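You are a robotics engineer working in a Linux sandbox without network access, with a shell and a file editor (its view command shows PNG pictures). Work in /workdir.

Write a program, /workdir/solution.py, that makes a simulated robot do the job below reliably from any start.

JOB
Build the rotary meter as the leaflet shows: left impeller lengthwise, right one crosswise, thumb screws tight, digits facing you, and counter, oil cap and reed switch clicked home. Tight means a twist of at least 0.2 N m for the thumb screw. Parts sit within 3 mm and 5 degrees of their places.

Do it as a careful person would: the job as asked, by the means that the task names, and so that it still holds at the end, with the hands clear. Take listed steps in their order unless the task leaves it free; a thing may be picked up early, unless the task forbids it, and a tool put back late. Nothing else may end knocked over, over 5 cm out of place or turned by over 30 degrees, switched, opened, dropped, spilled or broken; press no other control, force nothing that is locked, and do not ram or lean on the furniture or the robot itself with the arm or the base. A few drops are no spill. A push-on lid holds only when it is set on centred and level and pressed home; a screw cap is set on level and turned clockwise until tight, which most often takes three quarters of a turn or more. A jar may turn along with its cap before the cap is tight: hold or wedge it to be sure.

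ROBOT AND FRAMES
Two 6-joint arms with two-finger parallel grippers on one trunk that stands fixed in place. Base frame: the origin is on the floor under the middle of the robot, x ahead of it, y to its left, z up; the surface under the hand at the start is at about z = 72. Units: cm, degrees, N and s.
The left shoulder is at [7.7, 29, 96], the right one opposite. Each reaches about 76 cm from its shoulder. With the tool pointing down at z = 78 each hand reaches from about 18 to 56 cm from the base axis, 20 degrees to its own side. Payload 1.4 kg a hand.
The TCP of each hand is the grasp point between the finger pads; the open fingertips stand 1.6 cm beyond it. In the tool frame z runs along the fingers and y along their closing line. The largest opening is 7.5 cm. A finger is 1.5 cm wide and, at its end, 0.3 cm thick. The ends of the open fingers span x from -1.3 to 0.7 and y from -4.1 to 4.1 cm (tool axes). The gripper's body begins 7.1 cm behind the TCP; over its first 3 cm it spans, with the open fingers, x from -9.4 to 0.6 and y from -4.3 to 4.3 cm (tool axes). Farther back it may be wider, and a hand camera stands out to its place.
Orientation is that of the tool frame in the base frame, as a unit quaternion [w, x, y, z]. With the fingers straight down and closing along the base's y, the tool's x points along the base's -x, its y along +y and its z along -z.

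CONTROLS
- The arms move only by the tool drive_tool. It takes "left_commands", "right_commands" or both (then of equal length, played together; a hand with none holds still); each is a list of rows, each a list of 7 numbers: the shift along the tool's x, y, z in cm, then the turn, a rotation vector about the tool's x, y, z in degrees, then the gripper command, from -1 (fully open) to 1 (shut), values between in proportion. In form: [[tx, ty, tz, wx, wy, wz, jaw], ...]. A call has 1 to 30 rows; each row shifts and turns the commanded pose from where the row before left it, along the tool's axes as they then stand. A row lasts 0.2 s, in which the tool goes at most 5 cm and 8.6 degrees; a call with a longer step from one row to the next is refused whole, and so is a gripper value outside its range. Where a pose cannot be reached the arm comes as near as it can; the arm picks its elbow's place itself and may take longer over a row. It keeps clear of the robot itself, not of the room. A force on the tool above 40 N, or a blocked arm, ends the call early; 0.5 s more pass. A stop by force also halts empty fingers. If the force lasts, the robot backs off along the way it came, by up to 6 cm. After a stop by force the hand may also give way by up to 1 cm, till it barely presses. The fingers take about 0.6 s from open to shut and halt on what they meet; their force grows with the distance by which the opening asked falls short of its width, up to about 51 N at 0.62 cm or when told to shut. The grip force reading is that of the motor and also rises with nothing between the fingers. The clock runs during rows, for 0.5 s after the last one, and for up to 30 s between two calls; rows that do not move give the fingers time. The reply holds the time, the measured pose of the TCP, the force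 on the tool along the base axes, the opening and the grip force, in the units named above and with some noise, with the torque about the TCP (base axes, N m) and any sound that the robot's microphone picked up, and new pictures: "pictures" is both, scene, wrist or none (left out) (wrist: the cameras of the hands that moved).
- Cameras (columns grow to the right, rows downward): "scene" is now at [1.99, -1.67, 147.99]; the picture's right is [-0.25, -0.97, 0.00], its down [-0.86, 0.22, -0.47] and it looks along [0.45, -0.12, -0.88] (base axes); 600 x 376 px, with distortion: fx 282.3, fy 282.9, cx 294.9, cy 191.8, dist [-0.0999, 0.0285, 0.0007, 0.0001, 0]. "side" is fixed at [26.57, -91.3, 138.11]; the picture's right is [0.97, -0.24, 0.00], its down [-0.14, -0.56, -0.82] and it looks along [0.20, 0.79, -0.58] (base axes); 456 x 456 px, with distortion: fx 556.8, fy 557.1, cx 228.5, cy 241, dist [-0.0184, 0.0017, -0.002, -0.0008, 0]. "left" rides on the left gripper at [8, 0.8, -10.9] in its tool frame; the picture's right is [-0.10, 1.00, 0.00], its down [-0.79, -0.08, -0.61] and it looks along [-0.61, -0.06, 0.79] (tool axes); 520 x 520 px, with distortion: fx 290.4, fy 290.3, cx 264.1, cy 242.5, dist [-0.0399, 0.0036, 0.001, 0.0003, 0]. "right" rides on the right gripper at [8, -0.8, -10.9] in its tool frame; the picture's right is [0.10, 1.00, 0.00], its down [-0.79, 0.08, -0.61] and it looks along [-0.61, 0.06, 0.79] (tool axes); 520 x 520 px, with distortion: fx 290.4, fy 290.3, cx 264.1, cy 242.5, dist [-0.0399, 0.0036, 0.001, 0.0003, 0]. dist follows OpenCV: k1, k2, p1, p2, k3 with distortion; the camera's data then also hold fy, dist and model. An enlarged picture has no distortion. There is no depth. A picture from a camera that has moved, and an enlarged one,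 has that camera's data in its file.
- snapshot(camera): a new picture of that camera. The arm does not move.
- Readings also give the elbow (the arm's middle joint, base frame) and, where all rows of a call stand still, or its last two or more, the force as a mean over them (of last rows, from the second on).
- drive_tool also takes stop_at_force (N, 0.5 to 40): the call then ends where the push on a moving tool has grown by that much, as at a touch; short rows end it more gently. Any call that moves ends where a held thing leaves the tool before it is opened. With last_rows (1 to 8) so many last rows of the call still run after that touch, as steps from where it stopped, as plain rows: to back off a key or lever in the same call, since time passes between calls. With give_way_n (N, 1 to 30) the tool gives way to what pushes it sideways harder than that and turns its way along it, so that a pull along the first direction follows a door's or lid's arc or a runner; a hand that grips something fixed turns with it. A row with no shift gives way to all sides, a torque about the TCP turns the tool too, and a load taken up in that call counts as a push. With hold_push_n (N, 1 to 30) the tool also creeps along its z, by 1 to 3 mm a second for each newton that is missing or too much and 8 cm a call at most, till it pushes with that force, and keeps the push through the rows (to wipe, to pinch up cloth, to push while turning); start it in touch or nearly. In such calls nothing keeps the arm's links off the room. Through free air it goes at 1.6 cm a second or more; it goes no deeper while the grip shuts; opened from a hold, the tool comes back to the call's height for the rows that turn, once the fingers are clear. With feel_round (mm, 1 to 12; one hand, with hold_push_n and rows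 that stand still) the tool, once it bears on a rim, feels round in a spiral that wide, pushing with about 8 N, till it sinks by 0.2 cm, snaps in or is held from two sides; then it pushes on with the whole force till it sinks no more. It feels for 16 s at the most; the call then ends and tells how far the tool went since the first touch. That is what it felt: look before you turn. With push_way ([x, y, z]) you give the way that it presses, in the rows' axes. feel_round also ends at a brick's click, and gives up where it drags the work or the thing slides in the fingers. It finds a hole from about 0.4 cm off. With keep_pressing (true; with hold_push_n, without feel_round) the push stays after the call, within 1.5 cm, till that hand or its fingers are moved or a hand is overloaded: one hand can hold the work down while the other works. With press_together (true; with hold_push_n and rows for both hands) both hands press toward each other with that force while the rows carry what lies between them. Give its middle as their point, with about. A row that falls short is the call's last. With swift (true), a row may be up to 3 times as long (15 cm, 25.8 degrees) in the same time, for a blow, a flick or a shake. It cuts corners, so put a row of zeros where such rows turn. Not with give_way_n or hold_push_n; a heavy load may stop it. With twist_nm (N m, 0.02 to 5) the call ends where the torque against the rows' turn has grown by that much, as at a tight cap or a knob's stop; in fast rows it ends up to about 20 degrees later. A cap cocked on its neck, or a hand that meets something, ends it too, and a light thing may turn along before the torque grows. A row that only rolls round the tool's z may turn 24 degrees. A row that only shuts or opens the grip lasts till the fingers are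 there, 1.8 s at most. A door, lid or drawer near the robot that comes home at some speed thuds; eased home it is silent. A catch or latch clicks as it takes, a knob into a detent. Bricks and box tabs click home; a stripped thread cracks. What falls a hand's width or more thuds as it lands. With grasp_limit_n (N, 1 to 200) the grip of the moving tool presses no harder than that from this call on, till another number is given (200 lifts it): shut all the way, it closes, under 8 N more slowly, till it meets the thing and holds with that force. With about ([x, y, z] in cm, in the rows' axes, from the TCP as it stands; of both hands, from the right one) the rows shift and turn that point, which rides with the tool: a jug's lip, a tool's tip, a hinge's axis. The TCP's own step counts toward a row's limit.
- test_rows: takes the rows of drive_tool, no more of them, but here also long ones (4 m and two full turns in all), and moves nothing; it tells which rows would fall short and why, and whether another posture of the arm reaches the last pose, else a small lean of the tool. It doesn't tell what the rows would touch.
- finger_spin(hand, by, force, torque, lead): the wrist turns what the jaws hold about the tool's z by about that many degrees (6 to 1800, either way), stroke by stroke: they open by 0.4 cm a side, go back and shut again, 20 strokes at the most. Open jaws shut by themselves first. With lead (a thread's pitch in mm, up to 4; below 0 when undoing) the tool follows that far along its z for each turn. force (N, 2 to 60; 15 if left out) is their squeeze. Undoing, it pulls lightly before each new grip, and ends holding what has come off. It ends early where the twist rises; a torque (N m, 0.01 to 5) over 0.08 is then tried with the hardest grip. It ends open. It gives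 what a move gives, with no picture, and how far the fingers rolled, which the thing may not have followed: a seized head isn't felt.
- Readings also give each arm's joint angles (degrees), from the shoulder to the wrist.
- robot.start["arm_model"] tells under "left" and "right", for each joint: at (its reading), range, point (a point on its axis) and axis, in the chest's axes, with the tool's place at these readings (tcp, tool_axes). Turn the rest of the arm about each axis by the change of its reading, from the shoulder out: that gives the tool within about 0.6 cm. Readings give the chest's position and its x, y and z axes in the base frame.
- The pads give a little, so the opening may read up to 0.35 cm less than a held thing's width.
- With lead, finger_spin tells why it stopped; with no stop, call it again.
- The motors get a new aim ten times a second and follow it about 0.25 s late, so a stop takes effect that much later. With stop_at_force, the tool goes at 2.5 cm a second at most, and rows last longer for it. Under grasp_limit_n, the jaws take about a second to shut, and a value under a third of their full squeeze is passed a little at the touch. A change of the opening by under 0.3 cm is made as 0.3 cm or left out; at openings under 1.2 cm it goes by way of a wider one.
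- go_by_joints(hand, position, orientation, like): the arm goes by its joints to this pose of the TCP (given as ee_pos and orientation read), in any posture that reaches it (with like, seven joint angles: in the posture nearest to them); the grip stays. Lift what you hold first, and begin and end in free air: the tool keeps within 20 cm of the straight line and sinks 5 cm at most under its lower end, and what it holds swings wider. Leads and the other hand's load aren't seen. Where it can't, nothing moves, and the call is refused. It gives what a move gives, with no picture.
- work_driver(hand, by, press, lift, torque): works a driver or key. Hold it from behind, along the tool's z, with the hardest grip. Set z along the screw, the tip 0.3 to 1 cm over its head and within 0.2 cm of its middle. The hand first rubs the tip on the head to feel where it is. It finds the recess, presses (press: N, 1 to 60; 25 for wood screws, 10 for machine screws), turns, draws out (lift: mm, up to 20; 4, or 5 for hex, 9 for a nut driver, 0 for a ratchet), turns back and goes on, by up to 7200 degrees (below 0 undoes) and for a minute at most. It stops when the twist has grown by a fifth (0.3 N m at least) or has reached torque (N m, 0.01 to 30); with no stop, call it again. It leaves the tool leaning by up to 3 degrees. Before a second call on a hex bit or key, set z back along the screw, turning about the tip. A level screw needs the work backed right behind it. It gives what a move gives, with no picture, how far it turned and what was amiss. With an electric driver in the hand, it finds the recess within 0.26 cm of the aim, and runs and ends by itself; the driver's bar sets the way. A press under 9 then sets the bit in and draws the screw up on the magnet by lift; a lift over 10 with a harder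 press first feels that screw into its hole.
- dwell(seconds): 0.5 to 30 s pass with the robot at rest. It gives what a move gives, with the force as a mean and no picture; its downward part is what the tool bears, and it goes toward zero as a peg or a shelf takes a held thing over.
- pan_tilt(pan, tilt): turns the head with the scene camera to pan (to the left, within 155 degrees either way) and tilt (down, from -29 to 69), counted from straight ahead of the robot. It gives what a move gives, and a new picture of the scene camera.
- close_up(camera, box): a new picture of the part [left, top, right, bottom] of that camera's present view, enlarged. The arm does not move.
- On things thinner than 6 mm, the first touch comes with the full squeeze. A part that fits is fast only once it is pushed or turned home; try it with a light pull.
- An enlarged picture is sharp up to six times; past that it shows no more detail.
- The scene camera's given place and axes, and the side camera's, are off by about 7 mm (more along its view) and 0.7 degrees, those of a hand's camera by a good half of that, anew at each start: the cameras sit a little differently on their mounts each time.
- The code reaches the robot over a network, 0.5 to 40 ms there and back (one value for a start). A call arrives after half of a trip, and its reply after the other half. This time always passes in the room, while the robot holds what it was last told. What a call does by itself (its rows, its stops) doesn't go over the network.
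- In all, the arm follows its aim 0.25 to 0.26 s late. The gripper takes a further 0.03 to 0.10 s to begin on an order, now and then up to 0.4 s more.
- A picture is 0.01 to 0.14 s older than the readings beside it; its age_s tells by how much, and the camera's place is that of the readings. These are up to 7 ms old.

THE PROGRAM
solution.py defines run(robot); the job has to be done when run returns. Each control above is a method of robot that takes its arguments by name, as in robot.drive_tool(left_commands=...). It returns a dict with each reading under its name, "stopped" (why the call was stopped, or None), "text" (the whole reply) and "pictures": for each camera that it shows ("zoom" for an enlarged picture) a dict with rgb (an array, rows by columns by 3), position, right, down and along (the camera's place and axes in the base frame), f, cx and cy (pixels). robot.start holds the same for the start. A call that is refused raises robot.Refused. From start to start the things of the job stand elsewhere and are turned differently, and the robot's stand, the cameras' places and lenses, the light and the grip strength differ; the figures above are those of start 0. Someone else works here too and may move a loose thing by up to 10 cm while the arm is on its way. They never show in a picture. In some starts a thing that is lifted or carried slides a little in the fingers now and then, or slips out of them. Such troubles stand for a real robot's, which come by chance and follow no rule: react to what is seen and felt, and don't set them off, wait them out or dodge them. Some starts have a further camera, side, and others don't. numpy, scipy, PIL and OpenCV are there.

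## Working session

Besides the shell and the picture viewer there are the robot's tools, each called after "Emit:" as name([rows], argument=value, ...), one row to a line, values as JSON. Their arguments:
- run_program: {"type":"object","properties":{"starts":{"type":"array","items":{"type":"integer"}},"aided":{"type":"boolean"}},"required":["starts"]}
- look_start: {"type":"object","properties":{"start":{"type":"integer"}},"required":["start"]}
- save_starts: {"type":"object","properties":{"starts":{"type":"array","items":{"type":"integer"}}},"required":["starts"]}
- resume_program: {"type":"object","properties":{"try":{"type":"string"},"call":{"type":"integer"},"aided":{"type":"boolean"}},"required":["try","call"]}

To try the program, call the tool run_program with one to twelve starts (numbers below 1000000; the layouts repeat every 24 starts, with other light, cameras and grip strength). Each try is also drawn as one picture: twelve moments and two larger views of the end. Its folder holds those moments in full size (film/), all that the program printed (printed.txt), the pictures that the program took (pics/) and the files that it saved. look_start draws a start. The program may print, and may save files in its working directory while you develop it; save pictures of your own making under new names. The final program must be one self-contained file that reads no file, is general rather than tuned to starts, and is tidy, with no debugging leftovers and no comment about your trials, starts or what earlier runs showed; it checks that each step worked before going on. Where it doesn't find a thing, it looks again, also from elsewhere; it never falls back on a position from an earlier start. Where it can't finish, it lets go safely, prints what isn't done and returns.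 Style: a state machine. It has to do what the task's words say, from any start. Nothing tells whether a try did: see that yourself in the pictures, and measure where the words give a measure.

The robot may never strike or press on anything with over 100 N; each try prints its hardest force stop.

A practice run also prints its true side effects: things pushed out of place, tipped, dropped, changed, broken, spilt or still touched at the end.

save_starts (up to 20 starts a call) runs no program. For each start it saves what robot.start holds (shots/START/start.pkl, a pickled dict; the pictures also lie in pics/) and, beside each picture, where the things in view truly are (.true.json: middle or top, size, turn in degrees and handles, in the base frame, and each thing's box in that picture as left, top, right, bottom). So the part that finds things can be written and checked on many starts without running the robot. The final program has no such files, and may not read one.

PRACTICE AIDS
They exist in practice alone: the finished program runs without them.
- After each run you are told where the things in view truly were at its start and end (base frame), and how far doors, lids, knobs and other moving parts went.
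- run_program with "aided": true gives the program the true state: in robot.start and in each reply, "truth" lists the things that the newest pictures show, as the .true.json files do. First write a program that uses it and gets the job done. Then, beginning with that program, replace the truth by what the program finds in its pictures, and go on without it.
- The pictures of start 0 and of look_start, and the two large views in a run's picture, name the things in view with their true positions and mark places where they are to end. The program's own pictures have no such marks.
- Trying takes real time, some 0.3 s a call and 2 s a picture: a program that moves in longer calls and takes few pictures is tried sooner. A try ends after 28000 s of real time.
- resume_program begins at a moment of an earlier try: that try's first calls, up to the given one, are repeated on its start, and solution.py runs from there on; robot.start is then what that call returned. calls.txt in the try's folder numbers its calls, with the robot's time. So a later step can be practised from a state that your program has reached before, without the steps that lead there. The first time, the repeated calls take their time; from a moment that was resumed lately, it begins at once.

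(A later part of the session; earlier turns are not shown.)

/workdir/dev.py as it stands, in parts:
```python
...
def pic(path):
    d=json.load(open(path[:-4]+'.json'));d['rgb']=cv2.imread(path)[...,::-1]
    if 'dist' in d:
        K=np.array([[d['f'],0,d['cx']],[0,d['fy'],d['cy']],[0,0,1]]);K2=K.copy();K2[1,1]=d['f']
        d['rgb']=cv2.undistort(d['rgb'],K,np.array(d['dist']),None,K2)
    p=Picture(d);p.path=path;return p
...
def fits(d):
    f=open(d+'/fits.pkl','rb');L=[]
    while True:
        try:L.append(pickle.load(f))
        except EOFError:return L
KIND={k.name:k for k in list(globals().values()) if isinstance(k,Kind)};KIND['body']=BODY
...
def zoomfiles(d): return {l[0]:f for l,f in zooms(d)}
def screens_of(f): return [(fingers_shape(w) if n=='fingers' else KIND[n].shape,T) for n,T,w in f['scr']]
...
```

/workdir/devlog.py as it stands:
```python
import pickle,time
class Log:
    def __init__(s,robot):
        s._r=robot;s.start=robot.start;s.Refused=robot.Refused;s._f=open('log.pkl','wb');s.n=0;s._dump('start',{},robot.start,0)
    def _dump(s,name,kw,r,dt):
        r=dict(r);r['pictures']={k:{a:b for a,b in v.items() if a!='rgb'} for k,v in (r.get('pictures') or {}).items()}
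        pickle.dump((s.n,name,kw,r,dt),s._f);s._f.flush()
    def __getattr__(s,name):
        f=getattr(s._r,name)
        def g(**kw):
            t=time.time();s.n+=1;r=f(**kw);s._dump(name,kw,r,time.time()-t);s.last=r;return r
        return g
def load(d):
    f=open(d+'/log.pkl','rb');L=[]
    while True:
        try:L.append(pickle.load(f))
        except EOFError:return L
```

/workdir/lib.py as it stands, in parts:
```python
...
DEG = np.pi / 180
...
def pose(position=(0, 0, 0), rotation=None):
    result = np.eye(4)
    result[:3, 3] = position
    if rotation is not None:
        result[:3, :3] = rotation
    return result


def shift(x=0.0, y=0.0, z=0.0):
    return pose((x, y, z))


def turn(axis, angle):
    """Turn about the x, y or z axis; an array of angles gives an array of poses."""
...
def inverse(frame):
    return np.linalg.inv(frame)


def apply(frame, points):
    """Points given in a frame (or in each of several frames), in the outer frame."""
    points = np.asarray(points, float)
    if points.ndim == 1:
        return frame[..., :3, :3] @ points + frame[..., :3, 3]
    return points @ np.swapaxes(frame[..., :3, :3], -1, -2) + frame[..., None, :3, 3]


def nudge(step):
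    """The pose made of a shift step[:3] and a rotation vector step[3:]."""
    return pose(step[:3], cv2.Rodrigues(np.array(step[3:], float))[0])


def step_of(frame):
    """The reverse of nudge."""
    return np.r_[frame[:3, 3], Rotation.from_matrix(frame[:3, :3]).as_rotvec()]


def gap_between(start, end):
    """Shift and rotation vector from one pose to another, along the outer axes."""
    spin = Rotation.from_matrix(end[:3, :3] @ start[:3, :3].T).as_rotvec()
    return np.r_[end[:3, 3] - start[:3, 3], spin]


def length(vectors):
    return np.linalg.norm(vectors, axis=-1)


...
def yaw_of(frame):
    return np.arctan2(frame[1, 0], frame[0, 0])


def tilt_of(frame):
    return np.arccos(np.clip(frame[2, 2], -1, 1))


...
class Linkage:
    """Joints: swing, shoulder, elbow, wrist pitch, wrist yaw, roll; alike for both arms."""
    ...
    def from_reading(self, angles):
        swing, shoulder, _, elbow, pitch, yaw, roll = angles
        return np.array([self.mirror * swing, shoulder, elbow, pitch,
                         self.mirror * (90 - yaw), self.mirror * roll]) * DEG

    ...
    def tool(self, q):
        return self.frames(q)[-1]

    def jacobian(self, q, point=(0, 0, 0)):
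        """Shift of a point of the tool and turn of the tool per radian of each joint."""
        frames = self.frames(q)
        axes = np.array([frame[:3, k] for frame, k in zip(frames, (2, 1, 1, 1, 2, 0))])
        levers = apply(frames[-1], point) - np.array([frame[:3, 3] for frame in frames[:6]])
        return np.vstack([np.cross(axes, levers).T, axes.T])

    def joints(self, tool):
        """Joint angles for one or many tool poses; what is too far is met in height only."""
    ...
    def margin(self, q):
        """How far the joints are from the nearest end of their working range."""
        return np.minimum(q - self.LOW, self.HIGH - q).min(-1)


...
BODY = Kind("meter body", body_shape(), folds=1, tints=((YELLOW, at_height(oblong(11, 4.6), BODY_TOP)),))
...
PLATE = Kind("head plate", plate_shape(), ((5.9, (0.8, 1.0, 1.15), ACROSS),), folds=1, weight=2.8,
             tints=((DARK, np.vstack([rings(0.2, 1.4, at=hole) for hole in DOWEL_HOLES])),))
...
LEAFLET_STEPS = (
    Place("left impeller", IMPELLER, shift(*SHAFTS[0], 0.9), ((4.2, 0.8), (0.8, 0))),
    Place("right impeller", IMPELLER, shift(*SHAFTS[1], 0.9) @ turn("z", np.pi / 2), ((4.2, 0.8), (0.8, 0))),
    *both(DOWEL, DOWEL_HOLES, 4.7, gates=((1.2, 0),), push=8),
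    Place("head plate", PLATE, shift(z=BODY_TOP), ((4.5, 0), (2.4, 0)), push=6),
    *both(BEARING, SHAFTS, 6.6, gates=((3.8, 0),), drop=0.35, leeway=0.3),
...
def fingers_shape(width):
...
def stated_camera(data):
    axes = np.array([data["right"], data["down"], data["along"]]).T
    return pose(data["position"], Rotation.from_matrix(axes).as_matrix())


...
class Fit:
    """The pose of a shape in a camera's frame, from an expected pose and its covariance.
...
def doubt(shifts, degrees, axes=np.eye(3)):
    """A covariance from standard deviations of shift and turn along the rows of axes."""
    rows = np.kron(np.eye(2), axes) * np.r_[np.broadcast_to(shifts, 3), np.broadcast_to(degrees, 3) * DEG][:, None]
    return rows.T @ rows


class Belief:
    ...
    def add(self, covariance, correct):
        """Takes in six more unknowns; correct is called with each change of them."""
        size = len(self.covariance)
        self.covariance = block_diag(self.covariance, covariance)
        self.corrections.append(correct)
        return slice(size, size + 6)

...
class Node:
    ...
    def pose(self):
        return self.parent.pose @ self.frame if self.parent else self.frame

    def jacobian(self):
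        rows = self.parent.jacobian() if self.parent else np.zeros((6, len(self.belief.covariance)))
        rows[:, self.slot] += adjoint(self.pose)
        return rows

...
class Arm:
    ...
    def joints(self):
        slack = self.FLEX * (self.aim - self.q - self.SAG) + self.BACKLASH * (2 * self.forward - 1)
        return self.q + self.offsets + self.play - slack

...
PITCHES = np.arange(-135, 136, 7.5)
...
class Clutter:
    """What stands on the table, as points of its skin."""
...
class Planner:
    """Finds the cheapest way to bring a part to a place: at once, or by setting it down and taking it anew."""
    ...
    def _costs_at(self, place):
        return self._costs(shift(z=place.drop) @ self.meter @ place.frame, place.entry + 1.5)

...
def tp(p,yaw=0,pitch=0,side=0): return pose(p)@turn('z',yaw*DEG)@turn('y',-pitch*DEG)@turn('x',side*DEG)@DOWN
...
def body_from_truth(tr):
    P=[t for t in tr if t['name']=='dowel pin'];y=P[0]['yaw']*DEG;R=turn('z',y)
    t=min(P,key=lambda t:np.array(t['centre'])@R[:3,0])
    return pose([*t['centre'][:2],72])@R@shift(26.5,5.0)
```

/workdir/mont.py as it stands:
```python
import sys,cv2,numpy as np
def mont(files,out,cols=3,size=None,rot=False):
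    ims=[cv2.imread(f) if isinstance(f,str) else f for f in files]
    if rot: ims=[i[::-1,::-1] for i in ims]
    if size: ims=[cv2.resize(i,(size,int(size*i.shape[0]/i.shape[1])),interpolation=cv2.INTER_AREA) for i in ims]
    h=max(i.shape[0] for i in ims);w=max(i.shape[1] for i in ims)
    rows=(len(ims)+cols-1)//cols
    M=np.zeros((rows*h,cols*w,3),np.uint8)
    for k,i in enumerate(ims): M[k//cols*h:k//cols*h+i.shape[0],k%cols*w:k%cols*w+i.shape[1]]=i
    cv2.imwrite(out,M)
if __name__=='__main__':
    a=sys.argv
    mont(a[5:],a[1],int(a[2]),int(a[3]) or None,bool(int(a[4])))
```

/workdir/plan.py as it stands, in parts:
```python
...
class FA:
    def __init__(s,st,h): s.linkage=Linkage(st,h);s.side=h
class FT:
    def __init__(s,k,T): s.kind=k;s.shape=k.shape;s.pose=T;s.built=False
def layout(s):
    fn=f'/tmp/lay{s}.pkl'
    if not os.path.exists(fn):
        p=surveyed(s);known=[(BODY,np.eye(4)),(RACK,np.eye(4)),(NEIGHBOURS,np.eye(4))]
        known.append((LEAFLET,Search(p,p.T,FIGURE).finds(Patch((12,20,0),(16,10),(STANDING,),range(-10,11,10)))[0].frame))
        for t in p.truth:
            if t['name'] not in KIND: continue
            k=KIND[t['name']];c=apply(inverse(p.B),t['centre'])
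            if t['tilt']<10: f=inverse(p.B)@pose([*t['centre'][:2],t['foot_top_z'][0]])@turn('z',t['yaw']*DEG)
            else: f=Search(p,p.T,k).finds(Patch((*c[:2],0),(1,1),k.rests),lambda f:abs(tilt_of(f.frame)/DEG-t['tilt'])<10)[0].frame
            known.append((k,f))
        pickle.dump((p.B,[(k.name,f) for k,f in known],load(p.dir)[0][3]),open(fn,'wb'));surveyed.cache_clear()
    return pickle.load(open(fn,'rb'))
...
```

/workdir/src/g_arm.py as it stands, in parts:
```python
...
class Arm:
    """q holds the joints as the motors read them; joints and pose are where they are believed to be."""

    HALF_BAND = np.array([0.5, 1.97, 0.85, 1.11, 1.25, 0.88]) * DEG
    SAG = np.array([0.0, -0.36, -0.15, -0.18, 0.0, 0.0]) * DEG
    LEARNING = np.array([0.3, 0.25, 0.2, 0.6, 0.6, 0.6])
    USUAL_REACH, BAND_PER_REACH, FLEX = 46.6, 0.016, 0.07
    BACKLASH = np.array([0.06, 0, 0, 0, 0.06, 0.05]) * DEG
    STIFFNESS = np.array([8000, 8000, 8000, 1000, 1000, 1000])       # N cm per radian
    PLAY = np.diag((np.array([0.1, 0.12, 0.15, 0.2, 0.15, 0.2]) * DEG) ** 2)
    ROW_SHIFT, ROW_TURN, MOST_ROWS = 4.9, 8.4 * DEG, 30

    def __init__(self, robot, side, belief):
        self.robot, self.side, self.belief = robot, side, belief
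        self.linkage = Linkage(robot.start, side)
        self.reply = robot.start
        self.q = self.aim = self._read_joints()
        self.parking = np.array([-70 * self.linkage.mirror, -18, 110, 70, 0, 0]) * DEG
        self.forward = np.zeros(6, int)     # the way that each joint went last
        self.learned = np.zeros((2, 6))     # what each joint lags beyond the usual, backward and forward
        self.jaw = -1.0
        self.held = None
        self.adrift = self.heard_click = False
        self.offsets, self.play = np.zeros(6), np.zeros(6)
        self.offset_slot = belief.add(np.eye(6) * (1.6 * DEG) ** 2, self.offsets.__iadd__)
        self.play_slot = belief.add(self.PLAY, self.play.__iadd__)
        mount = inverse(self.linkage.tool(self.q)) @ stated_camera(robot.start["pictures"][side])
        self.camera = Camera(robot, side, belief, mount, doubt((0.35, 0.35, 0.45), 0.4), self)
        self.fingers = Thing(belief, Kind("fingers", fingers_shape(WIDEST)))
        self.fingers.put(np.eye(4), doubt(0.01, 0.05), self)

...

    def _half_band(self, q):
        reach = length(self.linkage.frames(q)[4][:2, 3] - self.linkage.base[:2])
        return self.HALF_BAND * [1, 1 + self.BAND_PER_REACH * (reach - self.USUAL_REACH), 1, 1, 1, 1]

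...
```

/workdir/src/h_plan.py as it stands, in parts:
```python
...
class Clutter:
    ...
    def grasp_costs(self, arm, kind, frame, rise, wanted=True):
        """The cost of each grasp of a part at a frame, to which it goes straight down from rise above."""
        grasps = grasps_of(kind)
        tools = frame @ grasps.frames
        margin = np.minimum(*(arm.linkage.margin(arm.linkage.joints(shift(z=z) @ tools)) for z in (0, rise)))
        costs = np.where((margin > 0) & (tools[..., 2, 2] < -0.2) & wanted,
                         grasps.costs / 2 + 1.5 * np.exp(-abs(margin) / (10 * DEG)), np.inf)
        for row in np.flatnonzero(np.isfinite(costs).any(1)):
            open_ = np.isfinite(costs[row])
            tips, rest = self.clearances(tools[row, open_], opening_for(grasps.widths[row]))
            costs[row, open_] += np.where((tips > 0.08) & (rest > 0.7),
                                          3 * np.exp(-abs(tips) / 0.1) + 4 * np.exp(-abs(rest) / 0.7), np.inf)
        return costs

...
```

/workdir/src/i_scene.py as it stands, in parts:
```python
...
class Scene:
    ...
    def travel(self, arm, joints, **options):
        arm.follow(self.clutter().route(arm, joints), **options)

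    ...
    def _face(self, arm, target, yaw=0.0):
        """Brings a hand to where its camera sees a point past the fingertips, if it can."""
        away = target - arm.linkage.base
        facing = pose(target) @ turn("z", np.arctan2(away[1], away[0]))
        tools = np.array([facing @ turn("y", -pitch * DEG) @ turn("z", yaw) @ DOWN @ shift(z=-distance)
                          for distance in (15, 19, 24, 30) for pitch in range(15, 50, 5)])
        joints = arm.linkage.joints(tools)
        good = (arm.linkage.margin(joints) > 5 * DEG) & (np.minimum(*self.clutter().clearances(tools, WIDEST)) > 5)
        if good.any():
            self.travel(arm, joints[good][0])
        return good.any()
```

```bash
cd /workdir && cat > /tmp/t2.py <<'E'
from dev import *
from scipy.optimize import least_squares
O=[]
for d in sorted(glob.glob('runs/01[56]_*')):
    L=load(d);st=L[0][3];B=body_from_truth(st['truth'])
    for h in('left','right'):
        k=Linkage(st,h);mount=inverse(k.tool(k.from_reading(st[h+'_joint angles'])))@stated_camera(st['pictures'][h]);V=[]
        for f in fits(d):
            if f['cam']!=h: continue
            r=[l for l in L if l[0]<f['n'] and h+'_ee_pos' in l[3]][-1][3];q=k.from_reading(r[h+'_joint angles'])
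            p=pic(zoomfiles(d)[f['n']])
            g=Fit(p,BODY.shape if f['name']!='fingers' else fingers_shape(f['w']),f['exp'],f['prior'],screens_of(f))
            if g.match>.6: V.append((f['name']=='fingers',q,g.frame,np.linalg.cholesky(np.linalg.inv(np.linalg.inv(g.information+1e-3*np.eye(6))+doubt(.05,.2))).T))
        if not V: continue
        def res(x):
            return np.concatenate([W@step_of(inverse(T)@inverse(mount@nudge(x[6:]))@(np.eye(4) if fi else inverse(k.tool(q+x[:6]))@B)) for fi,q,T,W in V]+[x[:6]/(3*DEG),x[6:9]/.4,x[9:]/(.4*DEG)])
        s=least_squares(res,np.zeros(12));x=s.x;q=V[-1][1];O.append(x[:6]/DEG)
        print(d[-2:],h[0],len(V),x[:6]/DEG,'cost %.1f'%(2*s.cost),'tcp',gap_between(k.tool(q),k.tool(q+x[:6]))/[1,1,1,DEG,DEG,DEG],'cam',x[6:]/[1,1,1,DEG,DEG,DEG])
O=np.array(O);print(O.mean(0),O.std(0));print(np.corrcoef(O.T))
E
./py /tmp/t2.py
```

```text
12 l 4 [-0.49  0.73 -0.87  0.73  1.46  0.1 ] cost 11.9 tcp [ 0.03  0.01 -0.25  1.52 -0.3  -0.19] cam [-0.11  0.35 -0.07 -0.32 -0.03 -0.24]
12 r 4 [-1.53  1.62 -2.21  2.59  2.99 -3.3 ] cost 9.4 tcp [ 0.29 -0.52 -0.43  0.11  2.91  2.46] cam [-0.33  0.   -0.05 -0.    0.34  0.06]
13 l 4 [ 0.79  3.27 -4.8   5.02  0.73  3.2 ] cost 35.6 tcp [ 0.18  1.5  -1.09  3.72  1.09 -1.95] cam [-0.45  0.15  0.12 -0.39  0.04  0.18]
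13 r 4 [-1.38  3.74 -4.65  5.5   1.1  -2.56] cost 18.0 tcp [ 0.2  -0.77 -0.53 -1.65  4.35  1.4 ] cam [-0.08 -0.11 -0.28 -0.06  0.34 -0.06]
14 l 8 [ 0.23  2.4  -3.75  3.13  0.59  3.  ] cost 69.8 tcp [ 0.4   0.46 -0.54  2.51 -0.21 -2.18] cam [-0.14  0.08  0.34  0.32  0.   -0.12]
14 r 4 [-1.53  3.02 -3.61  4.43  1.43 -0.75] cost 11.9 tcp [ 0.04 -0.73 -0.55 -0.58  4.01 -0.41] cam [ 0.23 -0.23 -0.08 -0.03  0.61  0.15]
15 l 4 [-0.86 -0.23  0.39 -0.69  1.25 -0.26] cost 24.3 tcp [-0.14 -0.34 -0.04  0.53 -1.13 -0.29] cam [-0.49  0.01  0.86  0.08 -0.09 -0.16]
15 r 4 [ 1.22 -2.54  3.06 -3.99  0.26 -1.82] cost 29.6 tcp [-0.1   0.92  0.37  2.01 -2.78  3.05] cam [ 0.06 -0.47  0.49 -0.43 -0.1   0.11]
16 l 8 [-0.7  -3.25  5.56 -4.62 -0.44 -4.37] cost 111.6 tcp [-0.6  -0.93  0.37 -2.79 -0.29  3.37] cam [-0.77 -0.4   0.04 -0.64  0.27  0.29]
17 l 5 [-1.72 -0.65  1.34 -2.33  2.89 -1.05] cost 5.3 tcp [-0.42 -0.98  0.16 -0.03 -2.58  0.65] cam [ 0.09  0.17 -0.11 -0.29 -0.31 -0.39]
18 l 4 [-0.48 -0.01  0.25 -0.62  0.44  1.17] cost 18.4 tcp [-0.12 -0.24 -0.1   0.33 -0.92 -1.36] cam [ 0.17 -0.09  0.15 -0.52 -0.19 -0.04]
18 r 4 [-2.7   5.05 -6.11  7.46  2.25 -1.25] cost 72.3 tcp [ 0.19 -1.32 -0.9  -1.18  6.58 -0.8 ] cam [-0.18 -0.53 -0.78  0.57  0.42 -0.05]
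19 l 4 [-0.48 -0.12  0.63 -0.64  0.12  0.72] cost 17.8 tcp [-0.3  -0.24 -0.19  0.2  -0.39 -1.08] cam [-0.49 -0.23  0.64  0.41 -0.11  0.13]
19 r 9 [ 0.61  1.25 -1.73  1.72 -1.93 -2.88] cost 48.1 tcp [ 0.   -0.28 -0.27 -2.89  0.42  2.82] cam [-0.11 -0.12 -0.25  0.6   0.35  0.2 ]
20 l 8 [-1.15 -4.74  7.09 -6.22 -0.15 -3.78] cost 97.1 tcp [-0.92 -1.08  1.17 -4.08 -1.17  2.15] cam [-0.15 -0.04  0.07 -0.81  0.02  0.08]
21 l 4 [ 0.15  1.87 -3.13  3.21  1.2  -2.36] cost 24.4 tcp [ 0.15  0.32 -0.29  1.55  1.32  2.78] cam [ 0.42  0.04  0.87 -0.23  0.14  0.16]
21 r 4 [-0.06  0.25 -0.44  0.49  0.01 -2.11] cost 7.4 tcp [ 0.16 -0.1   0.04 -0.63  0.    1.98] cam [ 0.09 -0.37  0.12 -0.14  0.13 -0.23]
22 l 4 [-2.15 -1.4   1.92 -3.11  3.66  0.1 ] cost 17.9 tcp [-0.15 -1.04  0.28  0.9  -4.24 -0.98] cam [ 0.07 -0.2  -0.66 -0.48 -0.01 -0.35]
22 r 4 [ 0.53  0.39 -0.6   0.5  -0.94 -3.49] cost 8.7 tcp [ 0.25  0.01  0.08 -1.75 -0.58  3.65] cam [ 0.36 -0.41 -0.7   0.29  0.02 -0.05]
23 l 4 [ 0.32  0.34 -0.21  0.57 -0.17 -0.  ] cost 12.7 tcp [-0.01  0.25 -0.16  0.29  0.66  0.28] cam [ 0.25 -0.45 -0.63 -0.28 -0.24 -0.49]
23 r 4 [-0.59  0.19 -0.09  0.26  0.79  0.48] cost 5.9 tcp [ 0.03 -0.21 -0.15  0.41  0.86 -0.83] cam [-0.14 -0.03  0.19 -0.11  0.34  0.29]
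[-0.57  0.53 -0.57  0.64  0.84 -1.01] [1.   2.28 3.22 3.42 1.31 2.05]
[[ 1.   -0.13  0.05 -0.1  -0.71  0.14]
 [-0.13  1.   -0.99  0.99  0.22  0.34]
 [ 0.05 -0.99  1.   -0.98 -0.21 -0.37]
 [-0.1   0.99 -0.98  1.    0.16  0.28]
 [-0.71  0.22 -0.21  0.16  1.    0.2 ]
 [ 0.14  0.34 -0.37  0.28  0.2   1.  ]]
```

```bash
cd /workdir && cat > /tmp/t2.py <<'E'
from dev import *
from scipy.optimize import least_squares
import os
if not os.path.exists('/tmp/cal.pkl'):
  D=[]
  for d in sorted(glob.glob('runs/01[56]_*')):
    L=load(d);st=L[0][3];B=body_from_truth(st['truth'])
    for h in('left','right'):
        k=Linkage(st,h);q0=k.from_reading(st[h+'_joint angles']);mount=inverse(k.tool(q0))@stated_camera(st['pictures'][h]);V=[]
        for f in fits(d):
            if f['cam']!=h: continue
            r=[l for l in L if l[0]<f['n'] and h+'_ee_pos' in l[3]][-1][3];q=k.from_reading(r[h+'_joint angles'])
            p=pic(zoomfiles(d)[f['n']])
            g=Fit(p,BODY.shape if f['name']!='fingers' else fingers_shape(f['w']),f['exp'],f['prior'],screens_of(f))
            if g.match>.6: V.append((f['name']=='fingers',q,g.frame,np.linalg.cholesky(np.linalg.inv(np.linalg.inv(g.information+1e-3*np.eye(6))+doubt(.05,.2))).T))
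        if V: D.append((d,h,k,q0,mount,B,V))
  pickle.dump(D,open('/tmp/cal.pkl','wb'))
D=pickle.load(open('/tmp/cal.pkl','rb'));O=[]
for d,h,k,q0,mount,B,V in D:
    out=[]
    for name,model in(('j',lambda q,x:k.tool(q+x)),('tool',lambda q,x:k.tool(q)@nudge(x*[10,10,10,1,1,1])),('base',lambda q,x:pose(k.tool(q)[:3,3]+10*x[:3],nudge(x)[:3,:3]@k.tool(q)[:3,:3]))):
        def res(x):
            return np.concatenate([W@step_of(inverse(T)@inverse(mount@nudge(x[6:12]))@(np.eye(4) if fi else inverse(model(q,x[:6]))@B@shift(*x[12:14])@turn('z',x[14]))) for fi,q,T,W in V]+[x[:6]/(10*DEG),x[6:9]/.4,x[9:12]/(.4*DEG),x[12:14]/.1,x[14:]/(.1*DEG)])
        s=least_squares(res,np.zeros(15));out.append('%s %.0f'%(name,2*s.cost))
        if name=='j':x=s.x
    O.append((k,x[:6]))
    print(d[-2:],h[0],len(V),out,x[:6]/DEG,'start tcp',gap_between(k.tool(q0),k.tool(q0+x[:6]))/[1,1,1,DEG,DEG,DEG])
def r2(q): return np.concatenate([(k.tool(q*[k.mirror,1,1,1,k.mirror,k.mirror]+x)-k.tool(q*[k.mirror,1,1,1,k.mirror,k.mirror]))[:3,3] for k,x in O])
s=least_squares(r2,np.array([0,30,80,70,0,0])*DEG);print(s.x/DEG,r2(s.x).reshape(-1,3).std(0),O[-1][0].tool(s.x))
E
./py /tmp/t2.py
```

```text
12 l 4 ['j 11', 'tool 49', 'base 12'] [-0.49  0.84 -1.07  0.82  1.47  0.11] start tcp [ 0.18  0.17  0.06  1.57  0.26 -0.58]
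12 r 4 ['j 6', 'tool 228', 'base 30'] [-1.54  1.69 -2.34  2.71  3.02 -3.31] start tcp [-0.02 -0.04  0.26  3.71  0.53  1.65]
13 l 4 ['j 26', 'tool 692', 'base 39'] [ 0.77  3.37 -5.08  5.4   0.75  3.17] start tcp [ 0.33  0.82  0.45  2.65  2.79 -2.4 ]
13 r 4 ['j 10', 'tool 480', 'base 35'] [-1.38  3.8  -4.76  5.66  1.12 -2.58] start tcp [-0.09 -0.54  0.67 -0.78  4.8   1.16]
14 l 8 ['j 64', 'tool 212', 'base 89'] [ 0.22  2.3  -3.63  3.23  0.59  2.98] start tcp [ 0.17  0.61  0.63 -0.43  1.95 -2.79]
14 r 4 ['j 7', 'tool 384', 'base 27'] [-1.53  3.09 -3.73  4.56  1.44 -0.75] start tcp [-0.08 -0.38  0.47 -0.27  4.18 -0.81]
15 l 4 ['j 24', 'tool 36', 'base 27'] [-0.86 -0.11  0.2  -0.63  1.26 -0.25] start tcp [ 0.06 -0.19 -0.11  0.76 -1.13 -0.58]
15 r 4 ['j 25', 'tool 358', 'base 56'] [ 1.17 -2.51  3.04 -4.07  0.28 -1.9 ] start tcp [ 0.1   0.62 -0.15  1.29 -3.3   3.07]
16 l 8 ['j 95', 'tool 240', 'base 108'] [-0.66 -2.66  4.52 -4.31 -0.46 -4.31] start tcp [-0.38 -0.72 -0.58 -1.34 -2.    3.63]
17 l 5 ['j 3', 'tool 3', 'base 3'] [-1.74 -0.88  1.84 -2.7   2.94 -1.06] start tcp [ 0.08 -0.32 -0.53  0.82 -3.29 -0.59]
18 l 4 ['j 18', 'tool 12', 'base 21'] [-0.49  0.12  0.01 -0.54  0.44  1.17] start tcp [ 0.09 -0.14 -0.11  0.19 -0.57 -1.64]
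18 r 4 ['j 56', 'tool 1016', 'base 151'] [-2.7   4.94 -5.98  7.6   2.26 -1.24] start tcp [-0.22 -1.    0.35  0.21  6.94 -1.55]
19 l 4 ['j 18', 'tool 30', 'base 21'] [-0.47 -0.11  0.63 -0.66  0.11  0.75] start tcp [-0.15 -0.13 -0.22  0.03 -0.17 -1.22]
19 r 9 ['j 37', 'tool 134', 'base 46'] [ 0.71  0.92 -1.24  1.69 -1.93 -2.77] start tcp [-0.09 -0.44  0.11 -2.28  0.8   3.47]
20 l 8 ['j 81', 'tool 613', 'base 102'] [-1.12 -4.5   6.74 -6.23 -0.16 -3.74] start tcp [-0.72 -0.61 -0.56 -2.52 -3.18  2.61]
21 l 4 ['j 21', 'tool 216', 'base 18'] [ 0.15  2.26 -3.88  3.67  1.2  -2.36] start tcp [0.35 0.11 0.37 2.18 1.   2.5 ]
21 r 4 ['j 7', 'tool 8', 'base 7'] [-0.06  0.26 -0.45  0.5   0.02 -2.11] start tcp [ 0.01 -0.19  0.07 -0.17  0.26  2.06]
22 l 4 ['j 14', 'tool 400', 'base 72'] [-2.14 -1.51  2.15 -3.3   3.67  0.13] start tcp [ 0.25 -0.33 -0.29  1.53 -4.27 -2.13]
22 r 4 ['j 7', 'tool 18', 'base 25'] [ 0.52  0.41 -0.63  0.53 -0.93 -3.51] start tcp [ 0.06 -0.25  0.06 -1.03  0.08  4.02]
23 l 4 ['j 13', 'tool 35', 'base 12'] [ 0.32  0.39 -0.29  0.61 -0.17 -0.01] start tcp [-0.08  0.13 -0.02  0.01  0.72  0.33]
23 r 4 ['j 6', 'tool 15', 'base 12'] [-0.58  0.16 -0.06  0.25  0.8   0.49] start tcp [ 0.04 -0.07 -0.01  0.31  0.82 -1.06]
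[ -4.16  67.3  100.93  62.78   2.16 139.49] [0.23 0.24 0.18] [[  0.54   0.33  -0.77  26.94]
 [  0.61  -0.79   0.09 -28.03]
 [ -0.58  -0.52  -0.63  65.78]
 [  0.     0.     0.     1.  ]]
```

```bash
cd /workdir && cat > /tmp/t3.py <<'E'
from dev import *
D=pickle.load(open('/tmp/cal.pkl','rb'));k=D[0][2];print(k.base)
for r in (20,25,30,35,40,45):
  for z in (74,80,88):
    q=k.joints(tp([k.base[0]+r,k.base[1],z]));Ji=np.linalg.inv(k.jacobian(q));print(r,z,q/DEG,Ji[:,4],Ji[:,3])
E
./py /tmp/t3.py
```

```text
[ 6.03 30.   95.99]
20 74 [  0.    23.29 142.16  14.54   0.    -0.  ] [ 0.    0.74 -1.01  1.28  0.   -0.  ] [-0.68 -0.    0.    0.    1.   -0.68]
20 80 [  0.    10.19 138.91  30.89   0.    -0.  ] [ 0.    0.93 -0.92  1.    0.   -0.  ] [-0.68 -0.   -0.    0.    1.   -0.68]
20 88 [  0.    -1.31 129.3   52.01   0.    -0.  ] [ 0.    1.   -0.78  0.78  0.   -0.  ] [-0.68 -0.   -0.    0.    1.   -0.68]
25 74 [  0.    29.95 129.5   20.55   0.    -0.  ] [ 0.    0.72 -1.08  1.36  0.   -0.  ] [-0.57 -0.   -0.    0.    1.   -0.57]
25 80 [  0.    19.17 126.64  34.19   0.    -0.  ] [ 0.    0.85 -1.02  1.16  0.   -0.  ] [-0.57 -0.   -0.    0.    1.   -0.57]
25 88 [  0.     9.26 117.89  52.84   0.    -0.  ] [ 0.    0.93 -0.91  0.98  0.   -0.  ] [-0.57 -0.   -0.    0.    1.   -0.57]
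30 74 [  0.    36.96 115.87  27.18   0.    -0.  ] [ 0.    0.74 -1.18  1.44  0.   -0.  ] [-0.48 -0.   -0.    0.    1.   -0.48]
30 80 [  0.    27.88 113.22  38.91   0.    -0.  ] [ 0.    0.84 -1.13  1.3   0.   -0.  ] [-0.48 -0.   -0.    0.    1.   -0.48]
30 88 [  0.    19.43 104.89  55.68   0.    -0.  ] [ 0.    0.91 -1.06  1.15  0.   -0.  ] [-0.48 -0.   -0.    0.    1.   -0.48]
35 74 [  0.    44.62 100.76  34.62   0.    -0.  ] [ 0.    0.79 -1.34  1.55  0.   -0.  ] [-0.42 -0.   -0.    0.    1.   -0.42]
35 80 [ 0.   36.86 98.15 44.99  0.   -0.  ] [ 0.    0.87 -1.3   1.43  0.   -0.  ] [-0.42 -0.   -0.    0.    1.   -0.42]
35 88 [ 0.   29.82 89.73 60.45  0.   -0.  ] [ 0.    0.95 -1.28  1.33  0.   -0.  ] [-0.42 -0.   -0.    0.    1.   -0.42]
40 74 [ 0.   53.45 83.16 43.39  0.   -0.  ] [ 0.    0.91 -1.62  1.71  0.   -0.  ] [-0.37 -0.   -0.    0.    1.   -0.37]
40 80 [ 0.   46.83 80.35 52.83  0.   -0.  ] [ 0.    0.98 -1.61  1.63  0.   -0.  ] [-0.37 -0.   -0.    0.    1.   -0.37]
40 88 [ 0.   41.4  70.94 67.66  0.   -0.  ] [ 0.    1.1  -1.69  1.59  0.   -0.  ] [-0.37 -0.   -0.    0.    1.   -0.37]
45 74 [ 0.   64.87 60.2  54.92  0.   -0.  ] [ 0.    1.25 -2.34  2.09  0.   -0.  ] [-0.34 -0.   -0.    0.    1.   -0.34]
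45 80 [ 0.   59.52 56.5  63.99  0.   -0.  ] [ 0.    1.36 -2.44  2.08  0.   -0.  ] [-0.34 -0.   -0.    0.    1.   -0.34]
45 88 [ 0.   57.4  42.22 80.37  0.   -0.  ] [ 0.    1.88 -3.37  2.49  0.   -0.  ] [-0.34 -0.   -0.    0.    1.   -0.34]
```

```bash
cd /workdir && python3 - <<'E'
s=open('src/g_arm.py').read()
s=s.replace('''        self.offset_slot = belief.add(np.eye(6) * (1.6 * DEG) ** 2, self.offsets.__iadd__)
''','''        ways = np.linalg.inv(self.linkage.jacobian(self.USUAL_POSTURE))
        self.offset_slot = belief.add(ways @ doubt(0.4, 3) @ ways.T + 9 * self.PLAY, self.offsets.__iadd__)
''')
s=s.replace('''    USUAL_REACH, BAND''','''    USUAL_POSTURE = np.array([0, 33, 104, 43, 0, 0]) * DEG
    USUAL_REACH, BAND''')
s=s.replace('''    def _half_band(self, q):''','''    def margin(self, tools):
        """How far the joints, and their readings, stay from the ends of their ranges at some tool poses."""
        q = self.linkage.joints(tools)
        return np.minimum(self.linkage.margin(q), self.linkage.margin(q - self.offsets) + 2 * DEG)

    def _half_band(self, q):''')
open('src/g_arm.py','w').write(s)
s=open('src/h_plan.py').read()
s=s.replace("margin = np.minimum(*(arm.linkage.margin(arm.linkage.joints(shift(z=z) @ tools)) for z in (0, rise)))","margin = np.minimum(arm.margin(tools), arm.margin(shift(z=rise) @ tools))")
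open('src/h_plan.py','w').write(s)
s=open('src/i_scene.py').read()
s=s.replace('''        joints = arm.linkage.joints(tools)
        good = (arm.linkage.margin(joints) > 5 * DEG) &''','''        good = (arm.margin(tools) > 5 * DEG) &''').replace("self.travel(arm, joints[good][0])","self.travel(arm, arm.linkage.joints(tools[good][0]))")
open('src/i_scene.py','w').write(s)
s=open('plan.py').read()
s=s.replace("s.side=h\n","s.side=h;s.offsets=np.zeros(6)\n    margin=Arm.margin\n")
s=s.replace("    if not os.path.exists(fn):","""    if s>11:
        d=glob.glob(f'runs/01[56]_start{s}')[0];return (*pickle.load(open(glob.glob(d+'/lay*.pkl')[0],'rb')),load(d)[0][3])
    if not os.path.exists(fn):""")
open('plan.py','w').write(s)
E
python3 build.py; mkdir -p lay; cp /tmp/lay*.pkl lay/; sed -i "s#/tmp/lay#/workdir/lay/lay#" plan.py; cat /tmp/p2.py; ./py -c "
from dev import *
print(load('runs/016_start13')[0][3]['arm_model']['left']['range'])"; (./py plan.py 0 1 2 3 4 5 6 7 8 9 10 11 > /tmp/pa.txt & ./py plan.py 12 13 14 15 16 17 18 20 21 22 23 > /tmp/pb.txt; wait); cat /tmp/pa.txt /tmp/pb.txt | python3 -c "
import sys,re
for l in sys.stdin:
    a=l.split(' ',2);print(a[0],a[1],'|'.join(x.strip() for x in a[2].split('|') if float(re.search(r' [LR](\S+)',x)[1])>3.5))"
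```

```text
from plan import *
def rng(P,C):
    G=P.grasps;n=len(PITCHES);o=[]
    for a,c in zip('LR',C):
        m=c.min(1).reshape(-1,n)
        for g,row in enumerate(m):
            if np.isfinite(row).any(): o.append('%s%d['%(a,g)+' '.join('%d:%.0f'%(p,x) for p,x in zip(PITCHES,row) if np.isfinite(x) and (abs(p)>40 or P.part.kind is PLATE))+']')
    return ' '.join(o)
for s,i in ((0,12),(1,0),(3,1),(3,4),(4,4),(8,4),(6,12),(8,12),(8,15),(10,0),(2,1)):
    B,known,st=layout(s);arms=[FA(st,h) for h in('left','right')];T=[FT(KIND[n],B@f) for n,f in known]
    for pl in LEAFLET_STEPS[:i]:
        t=min([t for t in T if t.kind is pl.kind and not t.built],key=lambda t:tilt_of(t.pose));t.pose=B@pl.frame;t.built=True
    pl=LEAFLET_STEPS[i]
    for t in [t for t in T if t.kind is pl.kind and not t.built]:
        P=Planner(arms,Clutter(np.vstack([apply(o.pose,o.shape.skin) for o in T if o is not t])),B,t)
        print(s,pl.name,'at',apply(t.pose,t.shape.middle),'body',apply(inverse(B)@t.pose,t.shape.middle),'top dir',t.pose[:3,2],'yaw %d'%(yaw_of(t.pose)/DEG));print('   take',rng(P,P.taking));print('   set',rng(P,P._costs_at(pl)))
[[-148.0, 173.0], [-88.0, 118.0], [0.0, 0.0], [2.0, 175.0], [-88.0, 88.0], [2.0, 178.0], [-118.0, 118.0]]
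0 12s scr Linf p86/135
1 13s imp Linf p89/135|imp Linf p88/135|cov R6.7 p37/37 ->mat|scr R13.2 p18/15 ->mat
2 14s imp L19.1 p29/30 ->mat|cov R4.1 p22/22 ->mat|scr L5.7 p27/67
3 10s imp Linf p88/135|pla Linf p135/135|cov R4.5 p7/7 ->mat
4 11s pla Linf p135/135|scr R13.9 p19/15 ->mat
5 13s 
6 15s scr Linf p97/135
7 11s 
8 13s pla Linf p135/135|scr Linf p86/135|swi Linf p89/135
9 9s 
10 21s imp L17.8 p22/22 ->mat|imp L3.6 p30/59|imp L21.5 p37/37 ->mat|imp R4.2 p37/52|swi Linf p90/135
11 12s 
12 17s pla R7.4 p7/8 ->mat|scr L4.5 p18/66|scr L12.4 p10/14 ->mat
13 11s scr L9.1 p44/59 ->rack
14 14s imp Linf p89/134|scr Linf p94/135
15 21s pla R5.0 p7/8 ->mat|scr L6.4 p35/66|scr Linf p83/135|swi Linf p89/135
16 14s scr Linf p95/134
17 14s imp Linf p90/134
18 13s pla Linf p135/135
20 13s scr L10.0 p9/0 ->mat
21 12s 
22 14s pla R5.9 p22/22 ->mat
23 17s imp L17.4 p6/7 ->mat|imp L5.3 p14/75|pla R4.6 p7/7 ->mat
```

```bash
cd /workdir && cat > p2.py <<'E'
from plan import *
def rng(P,C):
    G=P.grasps;n=len(PITCHES);o=[]
    for a,c in zip('LR',C):
        m=c.min(1).reshape(-1,n)
        for g,row in enumerate(m):
            f=np.isfinite(row)
            if f.any(): o.append('%s%d[%d..%d n%d %.1f@%d]'%(a,g,PITCHES[f][0],PITCHES[f][-1],f.sum(),row.min(),PITCHES[row.argmin()]))
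    return ' '.join(o)
for s,i in eval(sys.argv[1]):
    B,known,st=layout(s);arms=[FA(st,h) for h in('left','right')];T=[FT(KIND[n],B@f) for n,f in known]
    for pl in LEAFLET_STEPS[:i]:
        t=min([t for t in T if t.kind is pl.kind and not t.built],key=lambda t:tilt_of(t.pose));t.pose=B@pl.frame;t.built=True
    pl=LEAFLET_STEPS[i]
    for t in [t for t in T if t.kind is pl.kind and not t.built]:
        P=Planner(arms,Clutter(np.vstack([apply(o.pose,o.shape.skin) for o in T if o is not t])),B,t);m=apply(t.pose,t.shape.middle)
        if np.min(P.taking)<1.5 and tilt_of(t.pose)<.3 and t.kind is not PLATE: continue
        print(s,pl.kind.name,'at',m.round(),'body',apply(inverse(B),m).round(),'r',[int(length((m-a.linkage.base)[:2])) for a in arms],'top',t.pose[:3,2].round(1),'yaw %d'%(yaw_of(t.pose)/DEG));print('   take',rng(P,P.taking));print('   set',rng(P,P._costs_at(pl)))
E
./py p2.py "(0,11),(1,0),(1,11),(2,0),(3,0),(3,4),(4,4),(4,11),(6,11),(8,4),(8,11),(8,15),(10,0),(10,15),(12,11),(14,0),(14,11),(15,11),(15,15),(16,11),(17,0),(18,4),(20,11),(23,0)"
```

```text
0 thumb screw at [48.  2. 74.] body [-12.   2.   2.] r [50, 52] top [ 1.  -0.3 -0.1] yaw 72
   take 
   set L0[-75..75 n16 0.2@30] R0[-75..75 n20 0.2@22]
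1 impeller at [70.  4. 73.] body [-24.  19.   1.] r [69, 72] top [ 0.9  0.3 -0. ] yaw 109
   take 
   set L0[45..67 n4 1.1@52] L1[52..75 n4 1.1@52] R0[-60..75 n19 0.1@15] R1[-67..75 n20 0.2@15]
1 impeller at [ 63. -15.  73.] body [-6. 12.  1.] r [72, 59] top [ 0.3 -1.  -0. ] yaw 16
   take 
   set L0[45..67 n4 1.1@52] L1[52..75 n4 1.1@52] R0[-60..75 n19 0.1@15] R1[-67..75 n20 0.2@15]
1 thumb screw at [ 52. -10.  73.] body [-11.   1.   1.] r [61, 50] top [1.  0.3 0.2] yaw 104
   take R0[97..112 n3 4.7@97]
   set L0[45..75 n5 0.8@52] R0[-75..75 n19 0.2@22]
2 impeller at [56.  1. 73.] body [-6. 10.  1.] r [57, 58] top [-0.1 -1.  -0. ] yaw -3
   take L2[-112..127 n3 6.9@-105] L3[-112..127 n4 6.4@-105]
   set L0[-60..75 n17 0.1@22] L1[-67..75 n18 0.3@22] R0[-52..75 n18 0.1@15] R1[-60..75 n19 0.2@22]
3 impeller at [64. -9. 73.] body [-6.  7.  1.] r [69, 61] top [ 0. -1. -0.] yaw 0
   take 
   set L0[45..67 n4 1.0@52] L1[52..75 n4 1.1@52] R0[-52..75 n16 0.1@22] R1[-60..75 n17 0.3@22]
3 head plate at [ 65. -38.  73.] body [23.  8.  1.] r [90, 59] top [0. 0. 1.] yaw -50
   take R1[30..45 n3 1.5@37] R2[30..45 n3 1.0@37]
   set R0[-45..67 n13 0.7@30] R1[-45..67 n13 0.9@37] R2[-45..67 n13 1.0@37]
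4 head plate at [ 62. -28.  73.] body [ 8. 11.  1.] r [80, 56] top [0. 0. 1.] yaw -108
   take 
   set R0[-60..60 n17 0.3@15] R1[-60..60 n17 0.4@15] R2[-60..60 n17 0.5@15]
4 thumb screw at [52. -9. 73.] body [-11.   1.   1.] r [60, 50] top [1.  0.1 0.2] yaw 94
   take R0[97..105 n2 5.4@97]
   set L0[45..75 n5 0.8@52] R0[-75..75 n19 0.2@22]
6 thumb screw at [55. -3. 73.] body [-7. 13.  1.] r [58, 55] top [-0.8 -0.6  0.2] yaw -55
   take 
   set L0[-75..75 n19 0.2@22] R0[-75..75 n21 0.1@22]
8 head plate at [ 61. -41.  73.] body [25. 10.  1.] r [89, 56] top [0. 0. 1.] yaw -124
   take 
   set L0[52..60 n2 1.8@52] L1[52..60 n2 1.9@52] L2[52..60 n2 2.1@52] R0[-60..67 n18 0.3@15] R1[-60..67 n18 0.4@22] R2[-60..67 n18 0.5@22]
8 thumb screw at [55. -3. 74.] body [-13.   3.   2.] r [58, 56] top [ 0.5 -0.8 -0.1] yaw 32
   take R0[-120..-120 n1 8.8@-120]
   set L0[-60..75 n7 0.6@45] R0[-75..75 n19 0.2@22]
8 reed switch at [49. -7. 73.] body [-9. -2.  1.] r [56, 49] top [-0.3  1.  -0. ] yaw -163
   take 
   set L0[45..75 n5 0.9@45] L1[45..75 n5 0.9@45] R0[-52..75 n17 0.3@22] R1[-60..75 n17 0.3@22]
10 impeller at [65. 10. 73.] body [-21.  18.   1.] r [62, 71] top [ 1.  -0.3  0. ] yaw 72
   take L0[127..127 n1 8.0@127]
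   set L0[-52..75 n13 0.2@30] L1[-52..75 n13 0.4@30] R0[-60..75 n19 0.1@15] R1[-67..75 n20 0.2@15]
10 impeller at [57. -3. 73.] body [-8. 10.  1.] r [60, 57] top [ 1.  -0.3  0. ] yaw 75
   take L1[127..127 n1 8.6@127] L3[112..112 n1 6.4@112] R1[127..127 n1 8.4@127] R2[112..112 n1 6.3@112] R3[112..112 n1 6.2@112]
   set L0[-52..75 n13 0.2@30] L1[-52..75 n13 0.4@30] R0[-60..75 n19 0.1@15] R1[-67..75 n20 0.2@15]
10 reed switch at [61. -1. 73.] body [-9. 14.  1.] r [62, 61] top [1.  0.2 0. ] yaw 103
   take 
   set L0[-52..75 n10 0.5@30] L1[-67..75 n12 0.5@30] R0[-52..75 n18 0.2@15] R1[-60..75 n19 0.3@22]
12 thumb screw at [46. 30. 74.] body [-30.   0.   2.] r [39, 72] top [ 0.2  1.  -0.2] yaw 165
   take L0[-127..135 n13 3.7@97]
   set L0[-75..75 n21 0.1@22] R0[-75..75 n16 0.2@30]
12 thumb screw at [42. 12. 73.] body [-11.  -3.   1.] r [40, 55] top [1.  0.  0.1] yaw 92
   take L0[67..135 n10 2.7@75] R0[120..135 n3 6.5@120]
   set L0[-75..75 n21 0.1@22] R0[-75..75 n16 0.2@30]
14 impeller at [62.  6. 73.] body [-20.  17.   1.] r [61, 66] top [0.6 0.8 0. ] yaw 143
   take 
   set L0[-60..75 n11 0.3@30] L1[-75..75 n13 0.5@37] R0[-60..75 n19 0.0@15] R1[-67..75 n20 0.2@15]
14 thumb screw at [50. -3. 73.] body [-11.   4.   1.] r [54, 51] top [ 1.  -0.1  0.1] yaw 84
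   take 
   set L0[-75..75 n14 0.3@30] R0[-75..75 n21 0.1@22]
15 thumb screw at [45.  7. 74.] body [-12.   3.   2.] r [44, 53] top [-0.3 -0.9 -0.2] yaw -16
   take L0[-127..-112 n3 7.6@-120]
   set L0[-75..75 n21 0.1@22] R0[-75..75 n21 0.1@22]
15 thumb screw at [45. 25. 74.] body [-30.   3.   2.] r [38, 67] top [-0.2  0.9 -0.2] yaw -165
   take L0[-127..127 n13 3.3@-75]
   set L0[-75..75 n21 0.1@22] R0[-75..75 n21 0.1@22]
15 reed switch at [40.  4. 73.] body [-9. -1.  1.] r [42, 48] top [-0.  1. -0.] yaw -177
   take 
   set L0[-52..75 n17 0.2@22] L1[-67..75 n18 0.3@22] R0[-52..75 n18 0.2@15] R1[-60..75 n19 0.2@22]
16 thumb screw at [45. -1. 73.] body [-11.   3.   1.] r [49, 48] top [1.  0.  0.1] yaw 92
   take 
   set L0[-75..75 n18 0.2@22] R0[-75..75 n21 0.1@22]
17 impeller at [56. 11. 73.] body [-32.   9.   1.] r [53, 64] top [ 1.  -0.2 -0. ] yaw 78
   take 
   set L0[45..75 n5 0.6@45] L1[45..75 n5 0.8@45] R0[-60..75 n19 0.0@15] R1[-67..75 n20 0.2@15]
18 head plate at [ 60. -43.  72.] body [28. 14.  1.] r [90, 55] top [ 0. -0.  1.] yaw -82
   take 
   set R0[-45..67 n16 0.1@15] R1[-45..67 n16 0.3@15] R2[-45..67 n16 0.4@15]
20 thumb screw at [48. 14. 73.] body [-30.   2.   1.] r [44, 60] top [1.  0.1 0.1] yaw 98
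   take L0[82..127 n7 2.5@82] R0[127..127 n1 8.7@127]
   set L0[-67..75 n11 0.4@37] R0[-75..75 n21 0.1@22]
23 impeller at [59. 23. 73.] body [-24.  19.   1.] r [53, 75] top [ 0.7 -0.7 -0. ] yaw 44
   take L2[105..105 n1 6.6@105] L3[97..105 n2 5.3@105]
   set L0[-60..75 n19 0.1@15] L1[-75..75 n21 0.2@15] R0[-60..75 n19 0.1@15] R1[-67..75 n20 0.2@15]
```

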